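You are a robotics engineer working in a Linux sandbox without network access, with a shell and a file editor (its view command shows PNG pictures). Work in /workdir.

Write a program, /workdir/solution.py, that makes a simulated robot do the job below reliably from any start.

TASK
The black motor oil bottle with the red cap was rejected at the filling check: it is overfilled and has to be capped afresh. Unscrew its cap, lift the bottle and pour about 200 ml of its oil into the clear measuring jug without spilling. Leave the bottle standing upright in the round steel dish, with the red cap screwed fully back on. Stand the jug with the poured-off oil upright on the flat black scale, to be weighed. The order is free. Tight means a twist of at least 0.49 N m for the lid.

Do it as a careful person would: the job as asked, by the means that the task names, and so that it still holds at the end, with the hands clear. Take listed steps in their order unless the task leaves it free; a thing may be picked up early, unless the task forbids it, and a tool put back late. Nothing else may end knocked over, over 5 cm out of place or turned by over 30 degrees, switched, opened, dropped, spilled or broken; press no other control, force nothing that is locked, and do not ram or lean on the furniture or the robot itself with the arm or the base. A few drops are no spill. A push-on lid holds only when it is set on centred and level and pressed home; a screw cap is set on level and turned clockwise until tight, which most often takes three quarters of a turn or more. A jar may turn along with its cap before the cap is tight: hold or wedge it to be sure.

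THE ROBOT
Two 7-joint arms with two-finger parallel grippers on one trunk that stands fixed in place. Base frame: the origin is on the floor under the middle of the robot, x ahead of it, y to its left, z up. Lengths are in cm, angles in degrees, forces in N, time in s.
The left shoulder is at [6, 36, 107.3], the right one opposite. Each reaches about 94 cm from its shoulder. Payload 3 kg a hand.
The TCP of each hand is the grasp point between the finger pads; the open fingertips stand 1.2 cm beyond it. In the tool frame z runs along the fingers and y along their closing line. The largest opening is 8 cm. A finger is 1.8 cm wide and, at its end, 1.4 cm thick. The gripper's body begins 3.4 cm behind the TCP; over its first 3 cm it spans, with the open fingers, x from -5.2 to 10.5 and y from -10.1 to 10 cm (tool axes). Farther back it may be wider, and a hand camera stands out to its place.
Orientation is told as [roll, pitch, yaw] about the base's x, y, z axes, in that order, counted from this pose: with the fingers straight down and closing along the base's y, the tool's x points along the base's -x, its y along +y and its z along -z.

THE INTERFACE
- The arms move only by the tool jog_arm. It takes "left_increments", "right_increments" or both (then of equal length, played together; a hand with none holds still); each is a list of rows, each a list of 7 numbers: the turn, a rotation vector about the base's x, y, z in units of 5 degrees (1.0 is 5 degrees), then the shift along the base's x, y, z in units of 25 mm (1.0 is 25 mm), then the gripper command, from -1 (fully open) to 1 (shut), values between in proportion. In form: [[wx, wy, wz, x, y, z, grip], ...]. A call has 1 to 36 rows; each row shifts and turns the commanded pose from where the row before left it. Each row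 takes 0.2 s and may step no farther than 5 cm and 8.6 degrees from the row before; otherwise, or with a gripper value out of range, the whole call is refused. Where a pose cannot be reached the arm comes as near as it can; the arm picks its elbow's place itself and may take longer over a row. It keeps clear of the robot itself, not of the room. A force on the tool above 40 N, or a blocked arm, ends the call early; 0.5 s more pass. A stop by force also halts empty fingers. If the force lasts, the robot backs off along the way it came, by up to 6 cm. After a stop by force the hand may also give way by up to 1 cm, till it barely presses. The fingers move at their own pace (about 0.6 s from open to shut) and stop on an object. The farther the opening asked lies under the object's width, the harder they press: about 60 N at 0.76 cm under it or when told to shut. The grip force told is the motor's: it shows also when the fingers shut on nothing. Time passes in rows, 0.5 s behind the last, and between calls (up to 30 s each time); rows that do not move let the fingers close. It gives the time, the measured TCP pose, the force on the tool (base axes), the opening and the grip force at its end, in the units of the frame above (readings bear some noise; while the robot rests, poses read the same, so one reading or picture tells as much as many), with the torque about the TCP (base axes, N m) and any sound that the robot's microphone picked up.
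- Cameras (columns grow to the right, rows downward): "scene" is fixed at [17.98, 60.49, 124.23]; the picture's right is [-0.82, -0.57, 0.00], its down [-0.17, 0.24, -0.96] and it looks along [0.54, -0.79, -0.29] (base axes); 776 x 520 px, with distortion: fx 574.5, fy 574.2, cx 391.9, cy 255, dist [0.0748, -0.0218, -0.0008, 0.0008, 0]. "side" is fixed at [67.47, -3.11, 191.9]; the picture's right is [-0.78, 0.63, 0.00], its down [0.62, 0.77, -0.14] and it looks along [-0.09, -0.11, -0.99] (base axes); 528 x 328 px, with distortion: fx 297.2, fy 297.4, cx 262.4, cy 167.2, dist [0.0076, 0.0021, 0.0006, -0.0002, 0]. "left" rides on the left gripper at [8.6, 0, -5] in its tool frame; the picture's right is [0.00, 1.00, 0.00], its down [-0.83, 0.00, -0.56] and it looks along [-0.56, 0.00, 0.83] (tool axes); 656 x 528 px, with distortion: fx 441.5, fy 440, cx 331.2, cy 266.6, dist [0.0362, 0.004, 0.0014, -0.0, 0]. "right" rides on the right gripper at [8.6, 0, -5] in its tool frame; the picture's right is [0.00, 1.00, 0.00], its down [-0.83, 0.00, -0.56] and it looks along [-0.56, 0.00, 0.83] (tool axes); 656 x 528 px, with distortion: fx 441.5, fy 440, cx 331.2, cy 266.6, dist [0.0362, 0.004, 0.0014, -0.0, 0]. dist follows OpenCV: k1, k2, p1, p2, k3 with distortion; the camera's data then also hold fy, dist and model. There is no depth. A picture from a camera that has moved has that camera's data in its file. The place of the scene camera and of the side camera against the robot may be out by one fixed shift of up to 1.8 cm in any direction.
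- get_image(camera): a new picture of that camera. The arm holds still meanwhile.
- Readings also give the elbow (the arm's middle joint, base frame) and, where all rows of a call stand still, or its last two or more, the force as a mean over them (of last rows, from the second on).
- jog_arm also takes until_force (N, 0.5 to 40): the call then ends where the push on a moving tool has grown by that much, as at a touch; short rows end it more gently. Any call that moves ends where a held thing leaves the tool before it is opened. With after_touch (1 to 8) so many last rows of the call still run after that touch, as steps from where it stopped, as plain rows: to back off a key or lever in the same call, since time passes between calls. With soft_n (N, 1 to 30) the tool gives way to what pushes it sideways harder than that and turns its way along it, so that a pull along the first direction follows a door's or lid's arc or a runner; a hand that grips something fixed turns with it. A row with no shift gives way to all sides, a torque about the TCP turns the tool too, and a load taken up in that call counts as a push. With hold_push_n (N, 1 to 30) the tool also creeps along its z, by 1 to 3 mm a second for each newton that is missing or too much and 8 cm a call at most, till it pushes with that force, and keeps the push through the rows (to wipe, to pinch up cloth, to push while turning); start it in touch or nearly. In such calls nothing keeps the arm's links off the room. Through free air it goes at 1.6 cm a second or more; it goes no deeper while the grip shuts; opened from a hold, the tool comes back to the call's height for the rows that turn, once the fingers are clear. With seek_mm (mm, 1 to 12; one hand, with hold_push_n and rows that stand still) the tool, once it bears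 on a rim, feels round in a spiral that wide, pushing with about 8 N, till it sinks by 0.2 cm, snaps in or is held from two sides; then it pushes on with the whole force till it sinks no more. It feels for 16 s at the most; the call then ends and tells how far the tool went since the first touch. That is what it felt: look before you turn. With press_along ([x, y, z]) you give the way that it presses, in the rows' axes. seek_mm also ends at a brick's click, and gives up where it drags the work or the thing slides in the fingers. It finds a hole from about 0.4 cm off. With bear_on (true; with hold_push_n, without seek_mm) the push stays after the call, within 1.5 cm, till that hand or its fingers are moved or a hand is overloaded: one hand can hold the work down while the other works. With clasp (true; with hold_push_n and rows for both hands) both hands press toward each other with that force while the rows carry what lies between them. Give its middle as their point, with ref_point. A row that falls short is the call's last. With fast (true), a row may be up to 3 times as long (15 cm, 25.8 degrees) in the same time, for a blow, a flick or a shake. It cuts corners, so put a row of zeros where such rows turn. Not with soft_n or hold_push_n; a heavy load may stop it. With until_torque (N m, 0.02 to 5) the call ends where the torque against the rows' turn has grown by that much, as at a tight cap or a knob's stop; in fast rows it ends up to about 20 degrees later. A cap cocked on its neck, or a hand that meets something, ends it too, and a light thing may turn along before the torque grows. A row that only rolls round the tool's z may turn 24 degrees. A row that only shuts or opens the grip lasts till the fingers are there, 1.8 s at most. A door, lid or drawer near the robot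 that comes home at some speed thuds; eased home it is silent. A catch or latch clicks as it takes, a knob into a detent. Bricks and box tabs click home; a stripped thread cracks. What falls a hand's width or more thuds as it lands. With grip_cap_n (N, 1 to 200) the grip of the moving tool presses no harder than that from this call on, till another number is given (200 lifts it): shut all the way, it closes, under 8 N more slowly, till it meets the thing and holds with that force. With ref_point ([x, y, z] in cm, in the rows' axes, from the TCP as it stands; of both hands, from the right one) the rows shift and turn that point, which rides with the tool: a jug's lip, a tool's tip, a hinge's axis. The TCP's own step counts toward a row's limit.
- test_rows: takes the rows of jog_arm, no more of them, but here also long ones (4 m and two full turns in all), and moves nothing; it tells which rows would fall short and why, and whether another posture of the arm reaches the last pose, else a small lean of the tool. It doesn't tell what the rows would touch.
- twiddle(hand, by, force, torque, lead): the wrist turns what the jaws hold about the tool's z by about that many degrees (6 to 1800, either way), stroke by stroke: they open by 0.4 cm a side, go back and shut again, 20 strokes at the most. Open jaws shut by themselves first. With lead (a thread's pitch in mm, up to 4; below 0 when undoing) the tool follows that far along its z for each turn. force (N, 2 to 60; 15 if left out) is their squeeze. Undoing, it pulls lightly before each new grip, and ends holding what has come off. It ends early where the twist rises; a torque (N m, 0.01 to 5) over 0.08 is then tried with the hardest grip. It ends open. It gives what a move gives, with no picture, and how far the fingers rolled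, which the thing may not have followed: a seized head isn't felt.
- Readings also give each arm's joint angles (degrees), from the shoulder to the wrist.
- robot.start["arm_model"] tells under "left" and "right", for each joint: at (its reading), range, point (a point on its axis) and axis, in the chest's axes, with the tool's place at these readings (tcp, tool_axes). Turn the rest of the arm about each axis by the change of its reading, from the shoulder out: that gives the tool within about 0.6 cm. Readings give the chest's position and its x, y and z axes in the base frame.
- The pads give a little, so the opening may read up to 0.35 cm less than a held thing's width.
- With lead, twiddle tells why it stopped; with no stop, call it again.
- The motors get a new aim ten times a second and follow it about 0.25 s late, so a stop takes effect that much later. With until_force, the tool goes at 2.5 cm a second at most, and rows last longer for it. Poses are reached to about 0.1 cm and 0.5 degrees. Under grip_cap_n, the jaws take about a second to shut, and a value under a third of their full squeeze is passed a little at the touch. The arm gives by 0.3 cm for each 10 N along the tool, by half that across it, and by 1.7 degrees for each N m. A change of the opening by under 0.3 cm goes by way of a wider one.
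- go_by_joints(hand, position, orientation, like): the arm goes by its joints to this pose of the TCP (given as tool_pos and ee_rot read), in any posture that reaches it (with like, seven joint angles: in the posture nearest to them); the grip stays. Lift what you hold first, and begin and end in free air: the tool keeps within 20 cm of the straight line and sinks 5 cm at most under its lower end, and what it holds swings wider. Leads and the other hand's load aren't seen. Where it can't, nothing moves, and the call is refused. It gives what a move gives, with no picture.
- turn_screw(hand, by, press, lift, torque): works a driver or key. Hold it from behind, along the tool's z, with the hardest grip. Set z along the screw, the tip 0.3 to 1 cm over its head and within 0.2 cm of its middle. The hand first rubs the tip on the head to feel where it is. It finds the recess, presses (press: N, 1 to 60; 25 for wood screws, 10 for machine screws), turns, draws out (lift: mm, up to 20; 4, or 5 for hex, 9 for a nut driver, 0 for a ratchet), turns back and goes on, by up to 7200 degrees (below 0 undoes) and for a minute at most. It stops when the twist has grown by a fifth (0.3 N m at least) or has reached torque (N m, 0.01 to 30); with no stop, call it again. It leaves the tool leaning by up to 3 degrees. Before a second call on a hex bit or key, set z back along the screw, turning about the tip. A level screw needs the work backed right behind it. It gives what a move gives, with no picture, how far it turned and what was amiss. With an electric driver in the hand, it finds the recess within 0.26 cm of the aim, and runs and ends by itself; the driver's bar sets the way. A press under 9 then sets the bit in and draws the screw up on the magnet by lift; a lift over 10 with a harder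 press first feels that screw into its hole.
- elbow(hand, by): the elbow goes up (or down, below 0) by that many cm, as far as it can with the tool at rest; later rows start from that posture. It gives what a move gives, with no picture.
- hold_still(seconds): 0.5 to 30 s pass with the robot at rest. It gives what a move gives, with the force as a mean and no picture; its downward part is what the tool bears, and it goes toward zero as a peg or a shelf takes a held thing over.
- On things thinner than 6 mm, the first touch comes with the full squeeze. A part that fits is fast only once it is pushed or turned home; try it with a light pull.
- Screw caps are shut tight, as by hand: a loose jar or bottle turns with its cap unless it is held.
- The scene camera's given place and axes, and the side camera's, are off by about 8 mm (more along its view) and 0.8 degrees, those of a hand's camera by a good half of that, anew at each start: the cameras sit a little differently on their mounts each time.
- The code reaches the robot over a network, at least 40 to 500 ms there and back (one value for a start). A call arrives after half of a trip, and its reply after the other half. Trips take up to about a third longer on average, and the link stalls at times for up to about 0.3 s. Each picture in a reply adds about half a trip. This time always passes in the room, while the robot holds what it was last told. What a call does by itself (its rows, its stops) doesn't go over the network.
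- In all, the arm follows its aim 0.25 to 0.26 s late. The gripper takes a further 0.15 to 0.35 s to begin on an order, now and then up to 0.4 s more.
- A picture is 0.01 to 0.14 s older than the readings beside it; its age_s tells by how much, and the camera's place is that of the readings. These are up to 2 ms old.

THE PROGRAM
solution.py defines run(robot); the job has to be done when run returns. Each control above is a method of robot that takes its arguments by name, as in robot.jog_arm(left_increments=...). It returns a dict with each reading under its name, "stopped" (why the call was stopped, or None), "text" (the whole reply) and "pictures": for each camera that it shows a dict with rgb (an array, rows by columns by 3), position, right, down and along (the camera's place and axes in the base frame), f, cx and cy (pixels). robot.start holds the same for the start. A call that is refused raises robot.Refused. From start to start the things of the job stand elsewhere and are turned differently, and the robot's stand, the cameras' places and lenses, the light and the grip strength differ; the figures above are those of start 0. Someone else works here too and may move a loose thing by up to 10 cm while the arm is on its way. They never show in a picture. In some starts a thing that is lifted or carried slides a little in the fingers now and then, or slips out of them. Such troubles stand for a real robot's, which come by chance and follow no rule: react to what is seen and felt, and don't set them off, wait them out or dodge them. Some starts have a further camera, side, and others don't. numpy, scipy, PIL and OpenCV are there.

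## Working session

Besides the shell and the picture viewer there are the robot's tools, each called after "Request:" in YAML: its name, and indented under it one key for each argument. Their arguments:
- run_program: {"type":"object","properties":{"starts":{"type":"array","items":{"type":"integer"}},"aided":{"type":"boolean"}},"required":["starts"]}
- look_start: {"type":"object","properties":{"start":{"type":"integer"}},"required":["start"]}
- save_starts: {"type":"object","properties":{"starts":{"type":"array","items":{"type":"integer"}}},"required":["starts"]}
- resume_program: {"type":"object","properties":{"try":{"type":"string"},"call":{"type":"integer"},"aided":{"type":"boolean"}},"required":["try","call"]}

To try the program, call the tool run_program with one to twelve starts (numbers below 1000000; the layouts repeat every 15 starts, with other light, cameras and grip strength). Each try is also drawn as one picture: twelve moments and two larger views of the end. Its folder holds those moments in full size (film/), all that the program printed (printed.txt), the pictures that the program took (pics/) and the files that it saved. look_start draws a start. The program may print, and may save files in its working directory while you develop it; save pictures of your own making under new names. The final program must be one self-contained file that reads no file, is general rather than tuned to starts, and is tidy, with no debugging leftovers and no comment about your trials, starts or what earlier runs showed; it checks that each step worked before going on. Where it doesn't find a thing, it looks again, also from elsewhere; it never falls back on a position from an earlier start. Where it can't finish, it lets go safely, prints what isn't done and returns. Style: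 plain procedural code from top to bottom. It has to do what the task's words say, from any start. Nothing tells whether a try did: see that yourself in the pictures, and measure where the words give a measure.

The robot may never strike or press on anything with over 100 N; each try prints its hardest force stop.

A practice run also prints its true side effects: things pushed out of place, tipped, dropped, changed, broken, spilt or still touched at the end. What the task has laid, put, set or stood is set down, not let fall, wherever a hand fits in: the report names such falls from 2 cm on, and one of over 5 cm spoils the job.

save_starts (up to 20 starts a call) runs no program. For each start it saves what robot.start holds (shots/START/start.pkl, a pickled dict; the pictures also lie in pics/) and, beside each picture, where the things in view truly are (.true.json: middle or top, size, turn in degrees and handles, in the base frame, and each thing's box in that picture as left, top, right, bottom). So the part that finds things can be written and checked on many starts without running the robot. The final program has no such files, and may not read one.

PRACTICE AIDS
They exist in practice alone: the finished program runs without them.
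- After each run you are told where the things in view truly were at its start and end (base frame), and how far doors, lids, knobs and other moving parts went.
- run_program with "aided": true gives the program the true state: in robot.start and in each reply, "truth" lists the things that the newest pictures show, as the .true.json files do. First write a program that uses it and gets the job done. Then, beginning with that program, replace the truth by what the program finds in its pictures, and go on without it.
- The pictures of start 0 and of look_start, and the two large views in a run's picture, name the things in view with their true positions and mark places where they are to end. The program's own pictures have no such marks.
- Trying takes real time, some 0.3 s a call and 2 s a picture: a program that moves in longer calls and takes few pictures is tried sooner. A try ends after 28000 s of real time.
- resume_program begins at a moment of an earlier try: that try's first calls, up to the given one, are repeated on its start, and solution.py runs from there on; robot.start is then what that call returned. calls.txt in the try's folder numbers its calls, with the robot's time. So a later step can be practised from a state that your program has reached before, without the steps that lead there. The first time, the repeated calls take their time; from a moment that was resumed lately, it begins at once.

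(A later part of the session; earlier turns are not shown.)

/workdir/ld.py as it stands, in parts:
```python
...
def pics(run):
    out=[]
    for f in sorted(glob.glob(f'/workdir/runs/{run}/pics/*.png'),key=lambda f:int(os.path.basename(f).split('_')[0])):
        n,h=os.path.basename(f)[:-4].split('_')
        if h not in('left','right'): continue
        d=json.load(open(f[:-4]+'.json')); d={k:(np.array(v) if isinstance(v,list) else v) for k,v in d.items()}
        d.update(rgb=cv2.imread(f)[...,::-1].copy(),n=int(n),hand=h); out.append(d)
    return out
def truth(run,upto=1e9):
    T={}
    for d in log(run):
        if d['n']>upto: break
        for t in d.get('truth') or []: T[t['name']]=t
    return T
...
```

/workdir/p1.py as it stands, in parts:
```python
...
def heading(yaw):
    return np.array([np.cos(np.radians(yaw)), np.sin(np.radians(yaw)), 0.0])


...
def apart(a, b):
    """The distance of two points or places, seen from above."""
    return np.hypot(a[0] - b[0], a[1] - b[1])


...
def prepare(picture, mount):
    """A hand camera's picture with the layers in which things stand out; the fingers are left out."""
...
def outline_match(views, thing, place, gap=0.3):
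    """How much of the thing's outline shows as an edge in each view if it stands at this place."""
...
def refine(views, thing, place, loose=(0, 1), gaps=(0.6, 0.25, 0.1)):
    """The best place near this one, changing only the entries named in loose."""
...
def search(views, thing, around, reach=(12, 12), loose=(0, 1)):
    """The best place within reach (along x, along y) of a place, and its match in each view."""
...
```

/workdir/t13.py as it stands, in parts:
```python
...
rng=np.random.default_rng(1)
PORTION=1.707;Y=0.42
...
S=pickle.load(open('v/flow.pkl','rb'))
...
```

```bash
cd /workdir && cat t13.py && cat t12.py && cat ld.py sh.py lint.py && ls runs runs/015_start40 && cat runs/015_start40/notes.txt | head -120
```

```text
import numpy as np
rng=np.random.default_rng(1)
PORTION=1.707;Y=0.42
def trial(model,cyc,STEP,gain,al,lead,sig):
    th0,sl,k,p=model; th0+=rng.normal()*0.3; Q=0;t=0
    def run(a,dur):
        nonlocal Q,t; qs=[]
        for _ in range(int(round(dur/.05))): Q+=.05*min(k*max(sl*(a-th0)-Q,0)**p,2); qs.append(Q)
        t+=dur; return np.mean(qs[-20:])
    tilt=75.;level=-Y*tilt;est=0
    while est<PORTION-lead:
        tilt+=np.clip(gain*(PORTION-est)/Y,0.2,STEP)
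        m=run(tilt,cyc-0.5)+rng.normal()*sig; run(tilt,0.5)
        level+=al*(m-Y*tilt-level); est=level+Y*tilt
    run(tilt,0.5)
    return Q/PORTION,t
models=[(70.04,.348,np.exp(-2.6)/2.7**11*1,11),(76.6,.42,0.55,2.5),(77.2,.42,.14,1)]
import pickle
from scipy.optimize import least_squares
S=pickle.load(open('v/flow.pkl','rb'))
def sim(T,A,th0,sl,k,p):
    t=np.arange(150,500,0.1); a=np.interp(t,T,A); q=np.zeros(len(t)); Q=0
    for i in np.flatnonzero(a>70): Q+=0.1*min(k*max(sl*(a[i]-th0)-Q,0)**p,2); q[i]=Q
    return t,np.maximum.accumulate(q)
models=[]
for p in (1,2,3.5):
    def res(x):
        r=[]
        for j,(run,T,A,M) in enumerate(S):
            t,q=sim(T,np.nan_to_num(A),x[0]+x[3+j],x[1],np.exp(x[2]),p)
            r+=[(q[(t>a)&(t<b)].mean()-m)*np.sqrt(w)/0.2 for a,b,m,w in M if b<495]+[x[3+j]/0.3]
        return np.array(r)
    o=least_squares(res,np.r_[77-.4*p,.42,-1,np.zeros(len(S))]); models.append((o.x[0],o.x[1],np.exp(o.x[2]),p)); print(np.round(models[-1],3),round(2*o.cost,1))
for STEP,gain,al,lead in ((1,.6,.45,.08),(1,.6,.45,.15),(.8,.6,.4,.1),(1,.5,.35,.1),(1.2,.5,.4,.1)):
    print(STEP,gain,al,lead,end=': ')
    for m in models:
        for cyc in (2.4,3.3):
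            r=np.array([trial(m,cyc,STEP,gain,al,lead,.17) for _ in range(150)]); print('%.2f±%.3f %.0fs'%(r[:,0].mean(),r[:,0].std(),r[:,1].mean()),end=' | ')
    print()
import ld,numpy as np,pickle,os,sys
src=open('p1.py').read()+open('p2.py').read(); P=type(sys)('P'); exec(src,P.__dict__)
np.set_printoptions(precision=2,suppress=True,linewidth=160)
rng=np.random.default_rng(0)
def test(v,place,slack):
    near=P.refine([v],P.JUG,place,gaps=(0.4,0.2)); there=P.outline_match([v],P.JUG,near)[0]
    return near,there
for run in [f'015_start{s}' for s in range(40,48)]+['010_start3']:
    f=f'v/M_{run}.pkl'
    if not os.path.exists(f): pickle.dump(ld.setup(run,P)[1:],open(f,'wb'))
    M,B=pickle.load(open(f,'rb')); L=ld.log(run)
    ps=[p for p in ld.pics(run) if p['n']>0]; G=[i for i,d in enumerate(L) if d['call']=='get_image']
    T=ld.truth(run,40)['measuring jug']; ax=np.r_[np.array(T['centre'][:2])-1.37*P.heading(T['yaw'])[:2],B['right'],T['yaw']]
    out=[]
    for p,i in list(zip(ps,G)):
        if p['hand']!='left' or p['along'][2]<-0.4 or len(out)>3: continue
        P.now.update(L[i-1]); v=P.prepare(p,M['left'])
        pos,a=P.pose('right')
        for sh in P.HAND: P.hide(v,sh@a.T+pos)
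        P.hide(v,((P.BOTTLE['parts'][0][0]+[2.6,0,-10])@P.LEVEL)@a.T+pos)
        pos,a=P.pose('left'); P.hide(v,(P.CAP['parts'][0][0]-[0,0,21.6])@P.DOWN@a.T+pos)
        near,there=test(v,ax,2); el,sc=P.search([v],P.JUG,ax)
        miss=0
        for k in range(24):
            d=np.r_[P.heading(15*k)*rng.uniform(3.5,10),0]
            n2,t2=test(v,ax+d,2); miss+= P.apart(n2,ax+d)<2 and t2>max(0.135,0.7*sc[0])
        out.append('d%.1f %.2f/%.2f miss%d'%(P.apart(near,ax),there,sc[0],miss))
    print(run[-2:],' | '.join(out),flush=True)
import json,glob,numpy as np,cv2,os
def log(run): return [json.loads(l) for l in open(f'/workdir/runs/{run}/log.jsonl')]
def pics(run):
    out=[]
    for f in sorted(glob.glob(f'/workdir/runs/{run}/pics/*.png'),key=lambda f:int(os.path.basename(f).split('_')[0])):
        n,h=os.path.basename(f)[:-4].split('_')
        if h not in('left','right'): continue
        d=json.load(open(f[:-4]+'.json')); d={k:(np.array(v) if isinstance(v,list) else v) for k,v in d.items()}
        d.update(rgb=cv2.imread(f)[...,::-1].copy(),n=int(n),hand=h); out.append(d)
    return out
def truth(run,upto=1e9):
    T={}
    for d in log(run):
        if d['n']>upto: break
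        for t in d.get('truth') or []: T[t['name']]=t
    return T
def setup(run,P):
    ps=[p for p in pics(run) if p['n']>0]
    M={};B={}
    for h in('right','left'):
        vs=[P.prepare(p,np.zeros(6)) for p in ps if p['hand']==h][:5]
        M[h],B[h],_=P.calibrate(vs)
    return ps,M,B
import ld,sys,numpy as np
run,h,a,b=sys.argv[1],sys.argv[2],int(sys.argv[3]),int(sys.argv[4]); names=sys.argv[5:] or ['motor oil bottle']
for d in ld.log(run):
    if a<=d['n']<=b and 'time_s' in d:
        T={t['name']:t for t in d.get('truth') or []}
        print(d['n'],d['call'][:4],d['time_s'],d[h+'_tool_pos'],'F',d.get(h+'_mean force') or d[h+'_contact_force'],d[h+'_opening'],d[h+'_grasp_force'],*[(T[n]['centre'],T[n]['yaw'],T[n]['tilt']) for n in names if n in T],(d['stopped'] or '')[:90],[e for e in d['extra'] if 'heard' in e] or '')
import ast,builtins,sys
src=open(sys.argv[1] if len(sys.argv)>1 else 'solution.py').read(); t=ast.parse(src)
defs=set(dir(builtins)); top=set()
for n in ast.walk(t):
    if isinstance(n,(ast.FunctionDef,ast.ClassDef)): defs.add(n.name)
    elif isinstance(n,ast.Name) and isinstance(n.ctx,ast.Store): defs.add(n.id)
    elif isinstance(n,ast.arg): defs.add(n.arg)
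    elif isinstance(n,ast.alias): defs.add((n.asname or n.name).split('.')[0])
    elif isinstance(n,ast.ExceptHandler) and n.name: defs.add(n.name)
used={n.id for n in ast.walk(t) if isinstance(n,ast.Name) and isinstance(n.ctx,ast.Load)}
print('undefined',used-defs,'unused',defs-used-set(dir(builtins)),'long',[i+1 for i,l in enumerate(src.split('\n')) if len(l)>120][:9])
runs:
002_start0
003_start0
004_start0
005_start0
006_start0
007_start0
009_start1
009_start12
009_start13
009_start14
009_start2
009_start3
009_start4
009_start5
009_start6
009_start7
009_start8
009_start9
010_start3
010_start7
010_start9
011_start20
011_start21
011_start22
011_start23
011_start24
011_start25
011_start26
011_start27
011_start28
011_start29
011_start30
011_start31
012_start32
012_start33
012_start34
012_start36
012_start37
012_start39
013_start32
014_start32
015_start40
015_start41
015_start42
015_start43
015_start44
015_start45
015_start46
015_start47

runs/015_start40:
calls.txt
film
film.png
log.jsonl
notes.txt
pics
printed.txt
solution.py
      [0 t0] true motor oil bottle world [72.   5.  92.9] yaw 0.0 tilt 0 
      [0 t0] true measuring jug world [ 68.9 -33.9  87.2] yaw -2.0 tilt 0 
      [0 t0] true lid world [ 72.    5.  103.3] yaw 0.0 tilt 0 
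      [0 t0] true steel parts dish world [72.3 24.  82.1] yaw -102.0 tilt 0 
t17 find jug [ 67.35 -33.72  80.28 357.59] [0.85 0.92 0.87 0.64 0.76]
      [26 t40] true parts scale world [70.   5.  80.9] yaw -90.0 tilt 0 
t45 find dish [72.23 24.04 80.32  0.  ] [0.83 0.75 0.85 0.85 0.85]
t45 find scale [70.    4.89 80.32 -0.37] [0.26 0.5  0.58 0.6  0.55]
t58 find_bottle cap [72.05  5.01 81.98 -0.37] [0.99 0.9 ]
t58 bottle bottle [72.05  5.01 81.98 -0.75] [0.51 0.38]
t71 confirm 0.91 cap [ 0.01 -0.02  0.    0.  ] [0.9]
t76 confirm 0.90 cap [ 0.02 -0.02  0.    0.  ] [0.89]
      [49 t80] true motor oil bottle right [ 0.86 -0.08  2.65] yaw 0.0 tilt 0 
      [49 t80] true lid right [11.26 -0.04  2.65] yaw 0.0 tilt 0 
t85 sight cap [72.06  4.91 81.95 -0.75] [0.58 0.91]
t89 confirm 0.53 cap [0.12 0.13 0.   0.  ] [0.53]
   [61 t127] stop twiddle it has come off its thread and is still held
      [61 t127] true lid left [ 0.06 -0.03  0.21] yaw 80.0 tilt 0 
t174 confirm 0.44 jug [   0.05    0.93    0.   -295.62] [0.47]
t182 confirm 0.27 jug [ 0.12  0.76  0.   -0.9 ] [0.27]
t188 pour  [75.   -0.04] 
t192 pour  [76.3   0.05] 
t197 pour  [77.6   0.23] 
t201 pour  [78.9   0.31] 
t202 TROUBLE the controller broke the call off; the robot may have moved  [] 
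   [93 t229] stop jog_arm stopped in row 19 (right hand): the force on the tool changed by as much as was asked; the commanded pose now lies on the row's line, as far along as 
t237 ease  [0.04 0.07 0.  ] 
      [101 t240] MOVED motor oil bottle right [0.91 0.01 5.72] yaw 0.0 tilt 0 [0.05 0.09 3.07]
      [102 t242] true motor oil bottle world [72.2  4.9 92.9] yaw 0.0 tilt 0 
t253 find jug [ 67.36 -33.75  80.28  -2.09] [0.84]
t263 find_bottle bottle's mouth [72.2   4.94 82.   -0.75] [0.8  0.87]
t263 bottle bottle [72.2   4.94 82.    0.05] [0.56 0.45]
t276 confirm 0.96 bottle's mouth [ 0. -0.  0.  0.] [0.88]
t281 confirm 0.97 bottle's mouth [0.01 0.   0.   0.  ] [0.89]
      [128 t286] true motor oil bottle right [ 0.77 -0.05  2.51] yaw 0.0 tilt 0 
t322 confirm 0.34 jug [  0.09   1.09   0.   308.32] [0.43]
t330 confirm 0.20 jug [  9.13  -4.57   0.   100.69] [0.12]
t338 pour  [79.4   1.09] 
t344 pour  [79.77  1.2 ] 
t351 pour  [80.07  1.3 ] 
t357 pour  [80.31  1.26] 
t364 pour  [80.58  1.34] 
t370 pour  [80.8  1.5] 
t377 pour  [80.95  1.61] 
t404 poured  [  8.37   1.68 196.84] 
t413 find scale [69.91  4.7  80.32 -0.41] [0.59]
   [170 t430] stop jog_arm stopped in row 18 (right hand): the force on the tool changed by as much as was asked; the commanded pose now lies on the row's line, as far along as 
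t433 stand  [-0.] 
t439 ease  [ 0.12 -0.11  0.11] 
      [178 t442] MOVED motor oil bottle right [0.96 0.05 5.52] yaw 0.0 tilt 0 [0.19 0.11 3.01]
      [179 t443] true motor oil bottle world [71.6  4.5 92.9] yaw 0.0 tilt 0 
t450 find_bottle bottle's mouth [71.67  4.48 81.91  0.  ] [0.79 0.91]
t450 bottle bottle [71.67  4.48 81.91  0.37] [0.56 0.41]
t454 confirm 0.91 bottle's mouth [0.02 0.01 0.   0.  ] [0.91]
t459 confirm 0.93 bottle's mouth [0.02 0.   0.   0.  ] [0.92]
      [194 t464] true motor oil bottle right [1.07 0.01 2.62] yaw 0.0 tilt 0 
t468 sight bottle's mouth [71.63  4.61 82.05  0.37] [0.49 0.84]
   [202 t477] stop jog_arm stopped in row 12 (left hand): the force on the tool changed by as much as was asked; the commanded pose now lies on the row's line, as far along as t
t477 touch  [ 0.03 -0.02  1.76] 
   [203 t478] stop jog_arm stopped in row 4 (left hand): the force on the tool changed by as much as was asked; the commanded pose now lies on the row's line, as far along as th
t478 touch  [ 0.03 -0.01  1.76] 
   [204 t483] stop jog_arm stopped in row 5 (left hand): it sank and bears again, or is held from two sides; the commanded pose is now the measured one
t483 seek  [-0.02  0.1   0.22] 
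   [205 t490] stop jog_arm stopped in row 31 (left hand): the torque grew by the amount asked; the commanded pose is now the measured one
t499 tight  [238.3   71.54   4.59 103.62  12.     0.64   0.71   0.75] 
      [218 t502] MOVED lid left [ 0.03 -0.74  0.21] yaw 179.0 tilt 1 [-0.03 -0.71  0.  ]
t505 ease  [ 0.12 -5.03 -0.55] 
      [220 t506] MOVED lid left [ 0.05 -0.12  0.2 ] yaw 178.0 tilt 0 [ 0.03  0.62 -0.01]
t511 ease  [-0.01  0.25 -0.2 ] 
      [225 t514] MOVED lid left [ 0.12 -0.05  3.26] yaw 178.0 tilt 0 [0.07 0.07 3.06]
      [226 t515] true lid right [11.48 -0.07  2.69] yaw 178.0 tilt 0 
t521 ease  [-0.04 -0.06  0.03] 
      [231 t524] MOVED motor oil bottle right [ 0.91 -0.01  5.66] yaw 0.0 tilt 0 [-0.16 -0.02  3.04]
      [231 t524] MOVED lid right [11.41 -0.05  5.7 ] yaw 178.0 tilt 0 [-0.07  0.02  3.01]
      [232 t525] true motor oil bottle world [71.7  4.6 92.9] yaw 0.0 tilt 0 
      [232 t525] true lid world [ 71.7   4.6 103.4] yaw 178.0 tilt 0 
t540 find dish [72.2  24.08 80.32  0.  ] [0.79]
t547 find_bottle cap [71.73  4.61 81.98  0.37] [0.99 0.9 ]
t547 bottle bottle [71.73  4.61 81.98 -0.48] [0.5  0.37]
t552 confirm 0.54 cap [-0.03 -0.14  0.    0.  ] [0.53]
      [252 t556] true motor oil bottle left [ 0.11  0.04 10.6 ] yaw 0.0 tilt 0 
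      [252 t556] true lid left [ 0.07 -0.03  0.2 ] yaw 178.0 tilt 0 
t564 confirm 0.36 dish [0.17 0.07 0.   0.  ] [0.36]
   [259 t569] stop jog_arm stopped in row 18 (left hand): the force on the tool changed by as much as was asked; the commanded pose now lies on the row's line, as far along as t
t572 dish down  [-0.13] 
t578 ease  [ 0.11  0.12 -0.05] 
      [267 t582] MOVED motor oil bottle left [ 0.03  0.06 13.58] yaw 0.0 tilt 0 [-0.08  0.01  2.98]
      [267 t582] MOVED lid left [-0.01 -0.02  3.08] yaw 178.0 tilt 0 [-0.08  0.01  2.88]
      [268 t583] true motor oil bottle world [72.2 24.1 92.5] yaw 0.0 tilt 0 
      [268 t583] true lid world [ 72.2  24.1 103. ] yaw 178.0 tilt 0 
t589 find_bottle cap [72.23 24.18 81.69 -0.48] [0.97 0.9 ]
t589 bottle bottle [72.23 24.18 81.69 -3.5 ] [0.4  0.26]
t592 find scale [70.03  4.87 80.32  1.13] [0.44]
t598 find jug [ 67.4  -33.74  80.28 357.9 ] [0.84]
t602 find jug [ 67.3  -33.74  80.28  -3.51] [0.77]
t608 confirm 0.43 jug [ -0.28   0.11   0.   360.4 ] [0.43]
      [291 t614] true measuring jug right [-1.11 -5.94  6.38] yaw -4.0 tilt 1 
t628 confirm 0.35 scale [ 0.   -0.24  0.   -1.54] [0.35]
   [298 t631] stop jog_arm stopped in row 11 (right hand): the force on the tool changed by as much as was asked; the commanded pose now lies on the row's line, as far along as 
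t634 jug down  [-0.12] 
t640 ease  [-0.09  0.03 -0.06] 
      [306 t644] MOVED measuring jug right [-1.15 -5.87  9.46] yaw 85.0 tilt 0 [-0.04  0.06  3.08]
      [307 t645] true measuring jug world [72.   6.3 89. ] yaw 85.0 tilt 0 
t653 final jug [ 72.31   3.76  82.12 320.48] [0.35]
t656 final jug [ 62.58   9.38  82.12 305.87] [0.44]
```

```bash
cd /workdir && cat > t14.py <<'EOF'
import numpy as np
exec(open('t13.py').read().split("for STEP,gain,al,lead in")[0].replace("rng=np.random.default_rng(1)","rng=np.random.default_rng(2)"))
def trial(model,W,STEP,MIN,gain,al,lead,Y,net=0.6):
    th0,sl,k,p=model; th0+=rng.normal()*0.5; S=dict(Q=0,t=0)
    def run(a,dur):
        qs=[]
        for _ in range(int(round(dur/.05))): S['Q']+=.05*min(k*max(sl*(a-th0)-S['Q'],0)**p,2); qs.append(S['Q'])
        S['t']+=dur; return np.mean(qs)
    full=rng.normal()*0.03; tilt=75.;poured=0;passes=0
    while passes<4 and poured<PORTION-0.12:
        passes+=1
        level=poured-Y*tilt
        while poured<PORTION-lead:
            tilt+=np.clip(gain*(PORTION-poured)/Y,MIN,STEP)
            run(tilt,0.7+net)
            m=run(tilt,W)+full+rng.normal()*0.15/np.sqrt(W); run(tilt,net)
            level+=al*(m-Y*tilt-level); poured=level+Y*tilt
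        run(tilt,0.5)
        poured=S['Q']+full+rng.normal()*0.035
    return S['Q']/PORTION,S['t'],passes
for cfg in ((1,1,.2,.5,.4,.12,.4),(1.5,1,.15,.4,.4,.12,.38),(1.5,1,.15,.3,.35,.12,.38),(2,1,.15,.35,.4,.12,.38),(2,1,.12,.3,.35,.1,.38),(1.5,1,.12,.3,.3,.1,.36),(1.5,1,.1,.3,.3,.1,.36)):
    print(cfg,end=': ')
    for m in models:
        for net in (.1,.6):
            r=np.array([trial(m,*cfg,net) for _ in range(200)]); print('%.2f±%.3f max%.2f %.0fs p%.2f'%(r[:,0].mean(),r[:,0].std(),r[:,0].max(),r[:,1].mean(),r[:,2].mean()),end=' | ')
    print()
EOF
python t14.py
```

```text
[75.826  0.323  0.084  1.   ] 96.0
[75.382  0.335  0.097  2.   ] 90.7
[7.4543e+01 3.4100e-01 4.8000e-02 3.5000e+00] 88.5
(1, 1, 0.2, 0.5, 0.4, 0.12, 0.4): 1.04±0.054 max1.20 23s p1.05 | 1.03±0.055 max1.20 31s p1.08 | 1.03±0.055 max1.20 20s p1.09 | 1.03±0.052 max1.17 28s p1.05 | 1.02±0.046 max1.15 19s p1.09 | 1.02±0.048 max1.14 27s p1.07 | 
(1.5, 1, 0.15, 0.4, 0.4, 0.12, 0.38): 1.05±0.047 max1.23 28s p1.00 | 1.04±0.052 max1.20 35s p1.02 | 1.04±0.044 max1.13 25s p1.02 | 1.03±0.042 max1.12 34s p1.01 | 1.02±0.042 max1.13 24s p1.04 | 1.02±0.044 max1.13 33s p1.03 | 
(1.5, 1, 0.15, 0.3, 0.35, 0.12, 0.38): 1.04±0.046 max1.16 31s p1.02 | 1.02±0.040 max1.12 40s p1.01 | 1.02±0.038 max1.14 29s p1.00 | 1.01±0.037 max1.11 39s p1.02 | 1.01±0.038 max1.14 28s p1.05 | 1.01±0.037 max1.10 39s p1.05 | 
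(2, 1, 0.15, 0.35, 0.4, 0.12, 0.38): 1.04±0.046 max1.17 33s p1.01 | 1.04±0.041 max1.14 41s p1.01 | 1.03±0.040 max1.16 31s p1.01 | 1.02±0.040 max1.15 40s p1.01 | 1.02±0.040 max1.11 30s p1.02 | 1.02±0.036 max1.11 40s p1.01 | 
(2, 1, 0.12, 0.3, 0.35, 0.1, 0.38): 1.05±0.040 max1.16 36s p1.00 | 1.03±0.036 max1.11 45s p1.00 | 1.03±0.038 max1.13 35s p1.01 | 1.02±0.034 max1.10 45s p1.01 | 1.02±0.036 max1.13 34s p1.00 | 1.02±0.034 max1.11 45s p1.01 | 
(1.5, 1, 0.12, 0.3, 0.3, 0.1, 0.36): 1.06±0.039 max1.18 32s p1.00 | 1.04±0.043 max1.15 41s p1.00 | 1.03±0.037 max1.12 30s p1.02 | 1.03±0.040 max1.14 40s p1.01 | 1.03±0.037 max1.12 29s p1.01 | 1.02±0.036 max1.12 39s p1.01 | 
(1.5, 1, 0.1, 0.3, 0.3, 0.1, 0.36): 1.05±0.042 max1.20 31s p1.00 | 1.04±0.043 max1.15 41s p1.01 | 1.04±0.041 max1.13 30s p1.00 | 1.03±0.036 max1.13 39s p1.01 | 1.03±0.035 max1.11 29s p1.01 | 1.03±0.039 max1.14 39s p1.02 | 
```

```bash
cd /workdir && grep -h "confirm" runs/012_start*/notes.txt runs/015_start*/notes.txt | python -c "
import sys,re,numpy as np,collections
D=collections.defaultdict(list)
for l in sys.stdin:
    m=re.match(r't(\d+) confirm (\S+) (.*?) \[(.*?)\] \[(.*?)\]',l)
    if not m: continue
    d=np.array(m[4].split(),float); D[m[3]].append((float(m[2]),float(m[5]),np.hypot(*d[:2]),int(m[1])))
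for k,v in D.items():
    v=np.array(v); print(k,len(v),'there min',v[:,0].min(),'ratio min',np.sort(v[:,0]/v[:,1])[:4].round(2),'dist top',np.sort(v[:,2])[::-1][:8].round(2))
"
grep -h "confirm.* scale\|confirm.* dish" runs/015_start*/notes.txt; grep -h "^t[0-9]* final" runs/015_start*/notes.txt; for s in 40 41; do ls runs/015_start$s/pics | grep png | sort -n | tail -3; done
```

```text
cap 29 there min 0.49 ratio min [1. 1. 1. 1.] dist top [0.18 0.17 0.16 0.15 0.14 0.13 0.12 0.09]
jug 44 there min 0.14 ratio min [0.79 0.79 0.9  0.92] dist top [13.72 12.91 10.21  9.88  9.15  8.12  3.78  3.74]
bottle's mouth 44 there min 0.7 ratio min [1. 1. 1. 1.] dist top [0.06 0.05 0.05 0.04 0.04 0.04 0.04 0.04]
dish 5 there min 0.19 ratio min [0.97 1.   1.   1.  ] dist top [0.18 0.16 0.14 0.14 0.11]
scale 5 there min 0.35 ratio min [1. 1. 1. 1.] dist top [0.24 0.09 0.06 0.04 0.03]
t564 confirm 0.36 dish [0.17 0.07 0.   0.  ] [0.36]
t628 confirm 0.35 scale [ 0.   -0.24  0.   -1.54] [0.35]
t612 confirm 0.19 dish [0.1  0.12 0.   0.  ] [0.19]
t685 confirm 0.56 scale [ 0.01 -0.03  0.   -0.1 ] [0.56]
t616 confirm 0.24 dish [0.11 0.08 0.   0.  ] [0.24]
t685 confirm 0.58 scale [ 0.05 -0.04  0.   -0.24] [0.58]
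t588 confirm 0.31 dish [0.11 0.08 0.   0.  ] [0.32]
t656 confirm 0.57 scale [ 0.03 -0.09  0.   -0.14] [0.57]
t664 confirm 0.27 dish [0.1  0.04 0.   0.  ] [0.27]
t743 confirm 0.47 scale [ 0.04 -0.02  0.   -0.11] [0.47]
t653 final jug [ 72.31   3.76  82.12 320.48] [0.35]
t656 final jug [ 62.58   9.38  82.12 305.87] [0.44]
t712 final jug [ 72.02   3.62  82.1  243.17] [0.32]
t716 final jug [ 70.57   9.19  82.1  337.39] [0.32]
t711 final jug [ 77.55   3.64  81.91 340.21] [0.4]
t715 final jug [ 67.69   9.4   81.91 327.02] [0.44]
t681 final jug [ 72.53  -1.18  81.88 -11.32] [0.34]
t686 final jug [ 62.72   4.49  81.88 325.62] [0.47]
t772 final jug [ 72.24  -1.37  81.93 317.25] [0.41]
t777 final jug [ 62.85   4.39  81.93 324.79] [0.48]
335_left.png
350_left.png
353_left.png
339_left.png
355_left.png
358_left.png
```

```bash
cd /workdir && cat mont.py; python - <<'EOF'
import ld,cv2,numpy as np
ims=[]
for s in (40,41,42,44):
    ps=ld.pics(f'015_start{s}')
    ims.append(np.vstack([p['rgb'][:400,100:560] for p in ps[-2:]]))
cv2.imwrite('v/final.png',np.hstack(ims)[...,::-1])
EOF
```

```text
import sys,cv2,numpy as np
def mont(files,out,cols,scale=1.0,labels=None):
    ims=[cv2.imread(f) for f in files]
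    ims=[cv2.resize(i,None,fx=scale,fy=scale,interpolation=cv2.INTER_AREA if scale<1 else cv2.INTER_CUBIC) for i in ims]
    h=max(i.shape[0] for i in ims);w=max(i.shape[1] for i in ims)
    rows=(len(ims)+cols-1)//cols
    M=np.zeros((rows*h,cols*w,3),np.uint8)
    for k,i in enumerate(ims):
        r,c=divmod(k,cols); M[r*h:r*h+i.shape[0],c*w:c*w+i.shape[1]]=i
        cv2.putText(M,labels[k] if labels else files[k][-34:],(c*w+3,r*h+14),0,0.45,(0,255,255),1)
    cv2.imwrite(out,M)
if __name__=='__main__':
    mont(sys.argv[4:],sys.argv[1],int(sys.argv[2]),float(sys.argv[3]))
```

View /workdir/v/final.png

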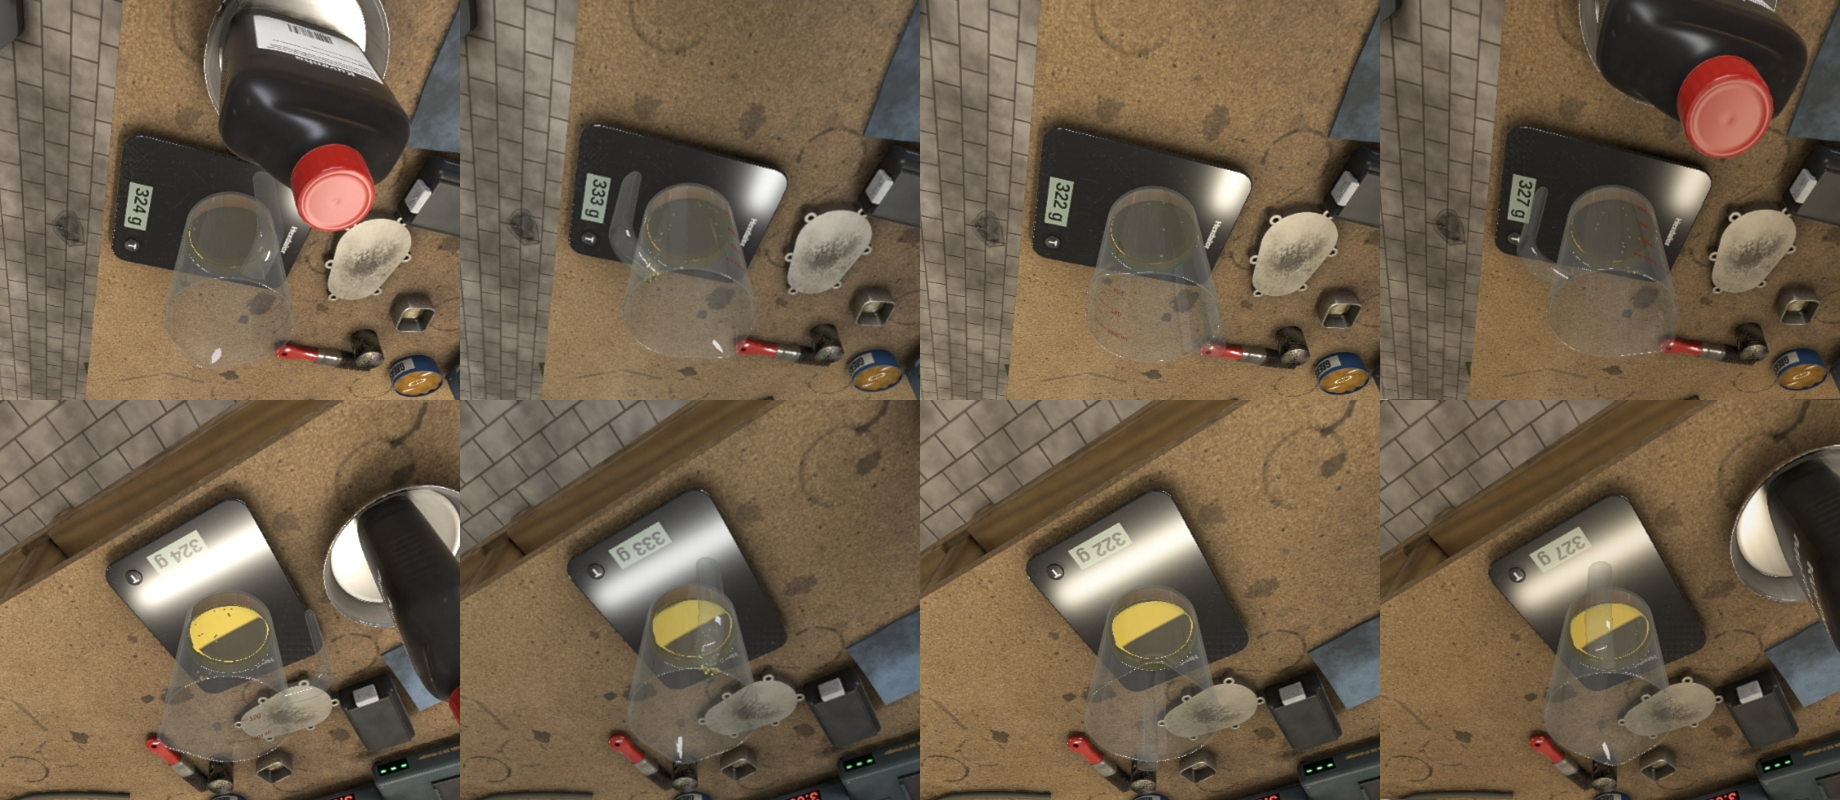

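```bash
cd /workdir && cat > t15.py <<'EOF'
import ld,numpy as np,pickle,os,sys
src=open('p1.py').read()+open('p2.py').read(); P=type(sys)('P'); exec(src,P.__dict__)
np.set_printoptions(precision=2,suppress=True,linewidth=160)
for s in (40,41,42,44,45):
    run=f'015_start{s}'; M,B=pickle.load(open(f'v/M_{run}.pkl','rb'))
    T=ld.truth(run)['measuring jug']; ax=np.r_[np.array(T['centre'][:2])-1.37*P.heading(T['yaw'])[:2],B['left']+1.8,T['yaw']]
    vs=[P.prepare(p,M['left']) for p in ld.pics(run)[-2:]]
    for e in (dict(grey=0.04),dict(grey=0.04,dark=-0.15),dict(grey=0.04,dark=-0.3)):
        J=dict(P.JUG,edges=e); out=[]
        for v in ([vs[0]],[vs[1]],vs):
            near=P.refine(v,J,ax+[.4,-.3,0,3],gaps=(.4,.2)); el,sc=P.search(v,J,ax)
            out.append('d%.1f %.2f / %.2f @%.1f'%(P.apart(near,ax),P.outline_match(v,J,near).mean(),sc.mean(),P.apart(el,ax)))
        print(s,e,' | '.join(out))
EOF
python t15.py
```

```text
40 {'grey': 0.04} d0.7 0.27 / 0.32 @10.4 | d0.4 0.32 / 0.45 @10.3 | d0.4 0.27 / 0.29 @10.2
40 {'grey': 0.04, 'dark': -0.15} d0.5 0.75 / 0.61 @11.6 | d0.4 0.65 / 0.68 @0.3 | d0.3 0.69 / 0.74 @0.3
40 {'grey': 0.04, 'dark': -0.3} d0.5 0.71 / 0.78 @0.5 | d0.2 0.63 / 0.67 @0.3 | d0.3 0.66 / 0.72 @0.3
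41 {'grey': 0.04} d0.1 0.23 / 0.30 @10.7 | d0.3 0.18 / 0.48 @9.8 | d0.1 0.21 / 0.29 @9.8
41 {'grey': 0.04, 'dark': -0.15} d0.3 0.88 / 0.87 @0.3 | d0.3 0.63 / 0.63 @9.7 | d0.2 0.74 / 0.73 @0.2
41 {'grey': 0.04, 'dark': -0.3} d0.2 0.83 / 0.82 @0.3 | d0.3 0.60 / 0.59 @9.8 | d0.1 0.70 / 0.70 @0.2
42 {'grey': 0.04} d0.3 0.35 / 0.40 @1.3 | d0.3 0.30 / 0.45 @10.4 | d0.2 0.32 / 0.34 @0.1
42 {'grey': 0.04, 'dark': -0.15} d0.2 0.84 / 0.86 @0.2 | d0.3 0.63 / 0.62 @10.1 | d0.2 0.74 / 0.76 @0.2
42 {'grey': 0.04, 'dark': -0.3} d0.2 0.80 / 0.81 @0.2 | d0.3 0.60 / 0.57 @10.2 | d0.2 0.70 / 0.73 @0.2
44 {'grey': 0.04} d0.4 0.37 / 0.32 @1.2 | d0.4 0.36 / 0.47 @10.2 | d0.4 0.37 / 0.38 @0.4
44 {'grey': 0.04, 'dark': -0.15} d0.3 0.89 / 0.89 @0.3 | d0.4 0.70 / 0.67 @0.3 | d0.2 0.77 / 0.77 @0.3
44 {'grey': 0.04, 'dark': -0.3} d0.4 0.84 / 0.84 @0.4 | d0.4 0.66 / 0.62 @0.2 | d0.3 0.74 / 0.75 @0.3
45 {'grey': 0.04} d1.0 0.42 / 0.41 @1.1 | d0.1 0.31 / 0.48 @10.2 | d0.0 0.30 / 0.31 @10.2
45 {'grey': 0.04, 'dark': -0.15} d0.3 0.78 / 0.53 @7.2 | d0.2 0.66 / 0.62 @9.8 | d0.2 0.71 / 0.74 @0.2
45 {'grey': 0.04, 'dark': -0.3} d0.3 0.76 / 0.79 @0.3 | d0.2 0.62 / 0.57 @10.0 | d0.2 0.68 / 0.72 @0.2
```

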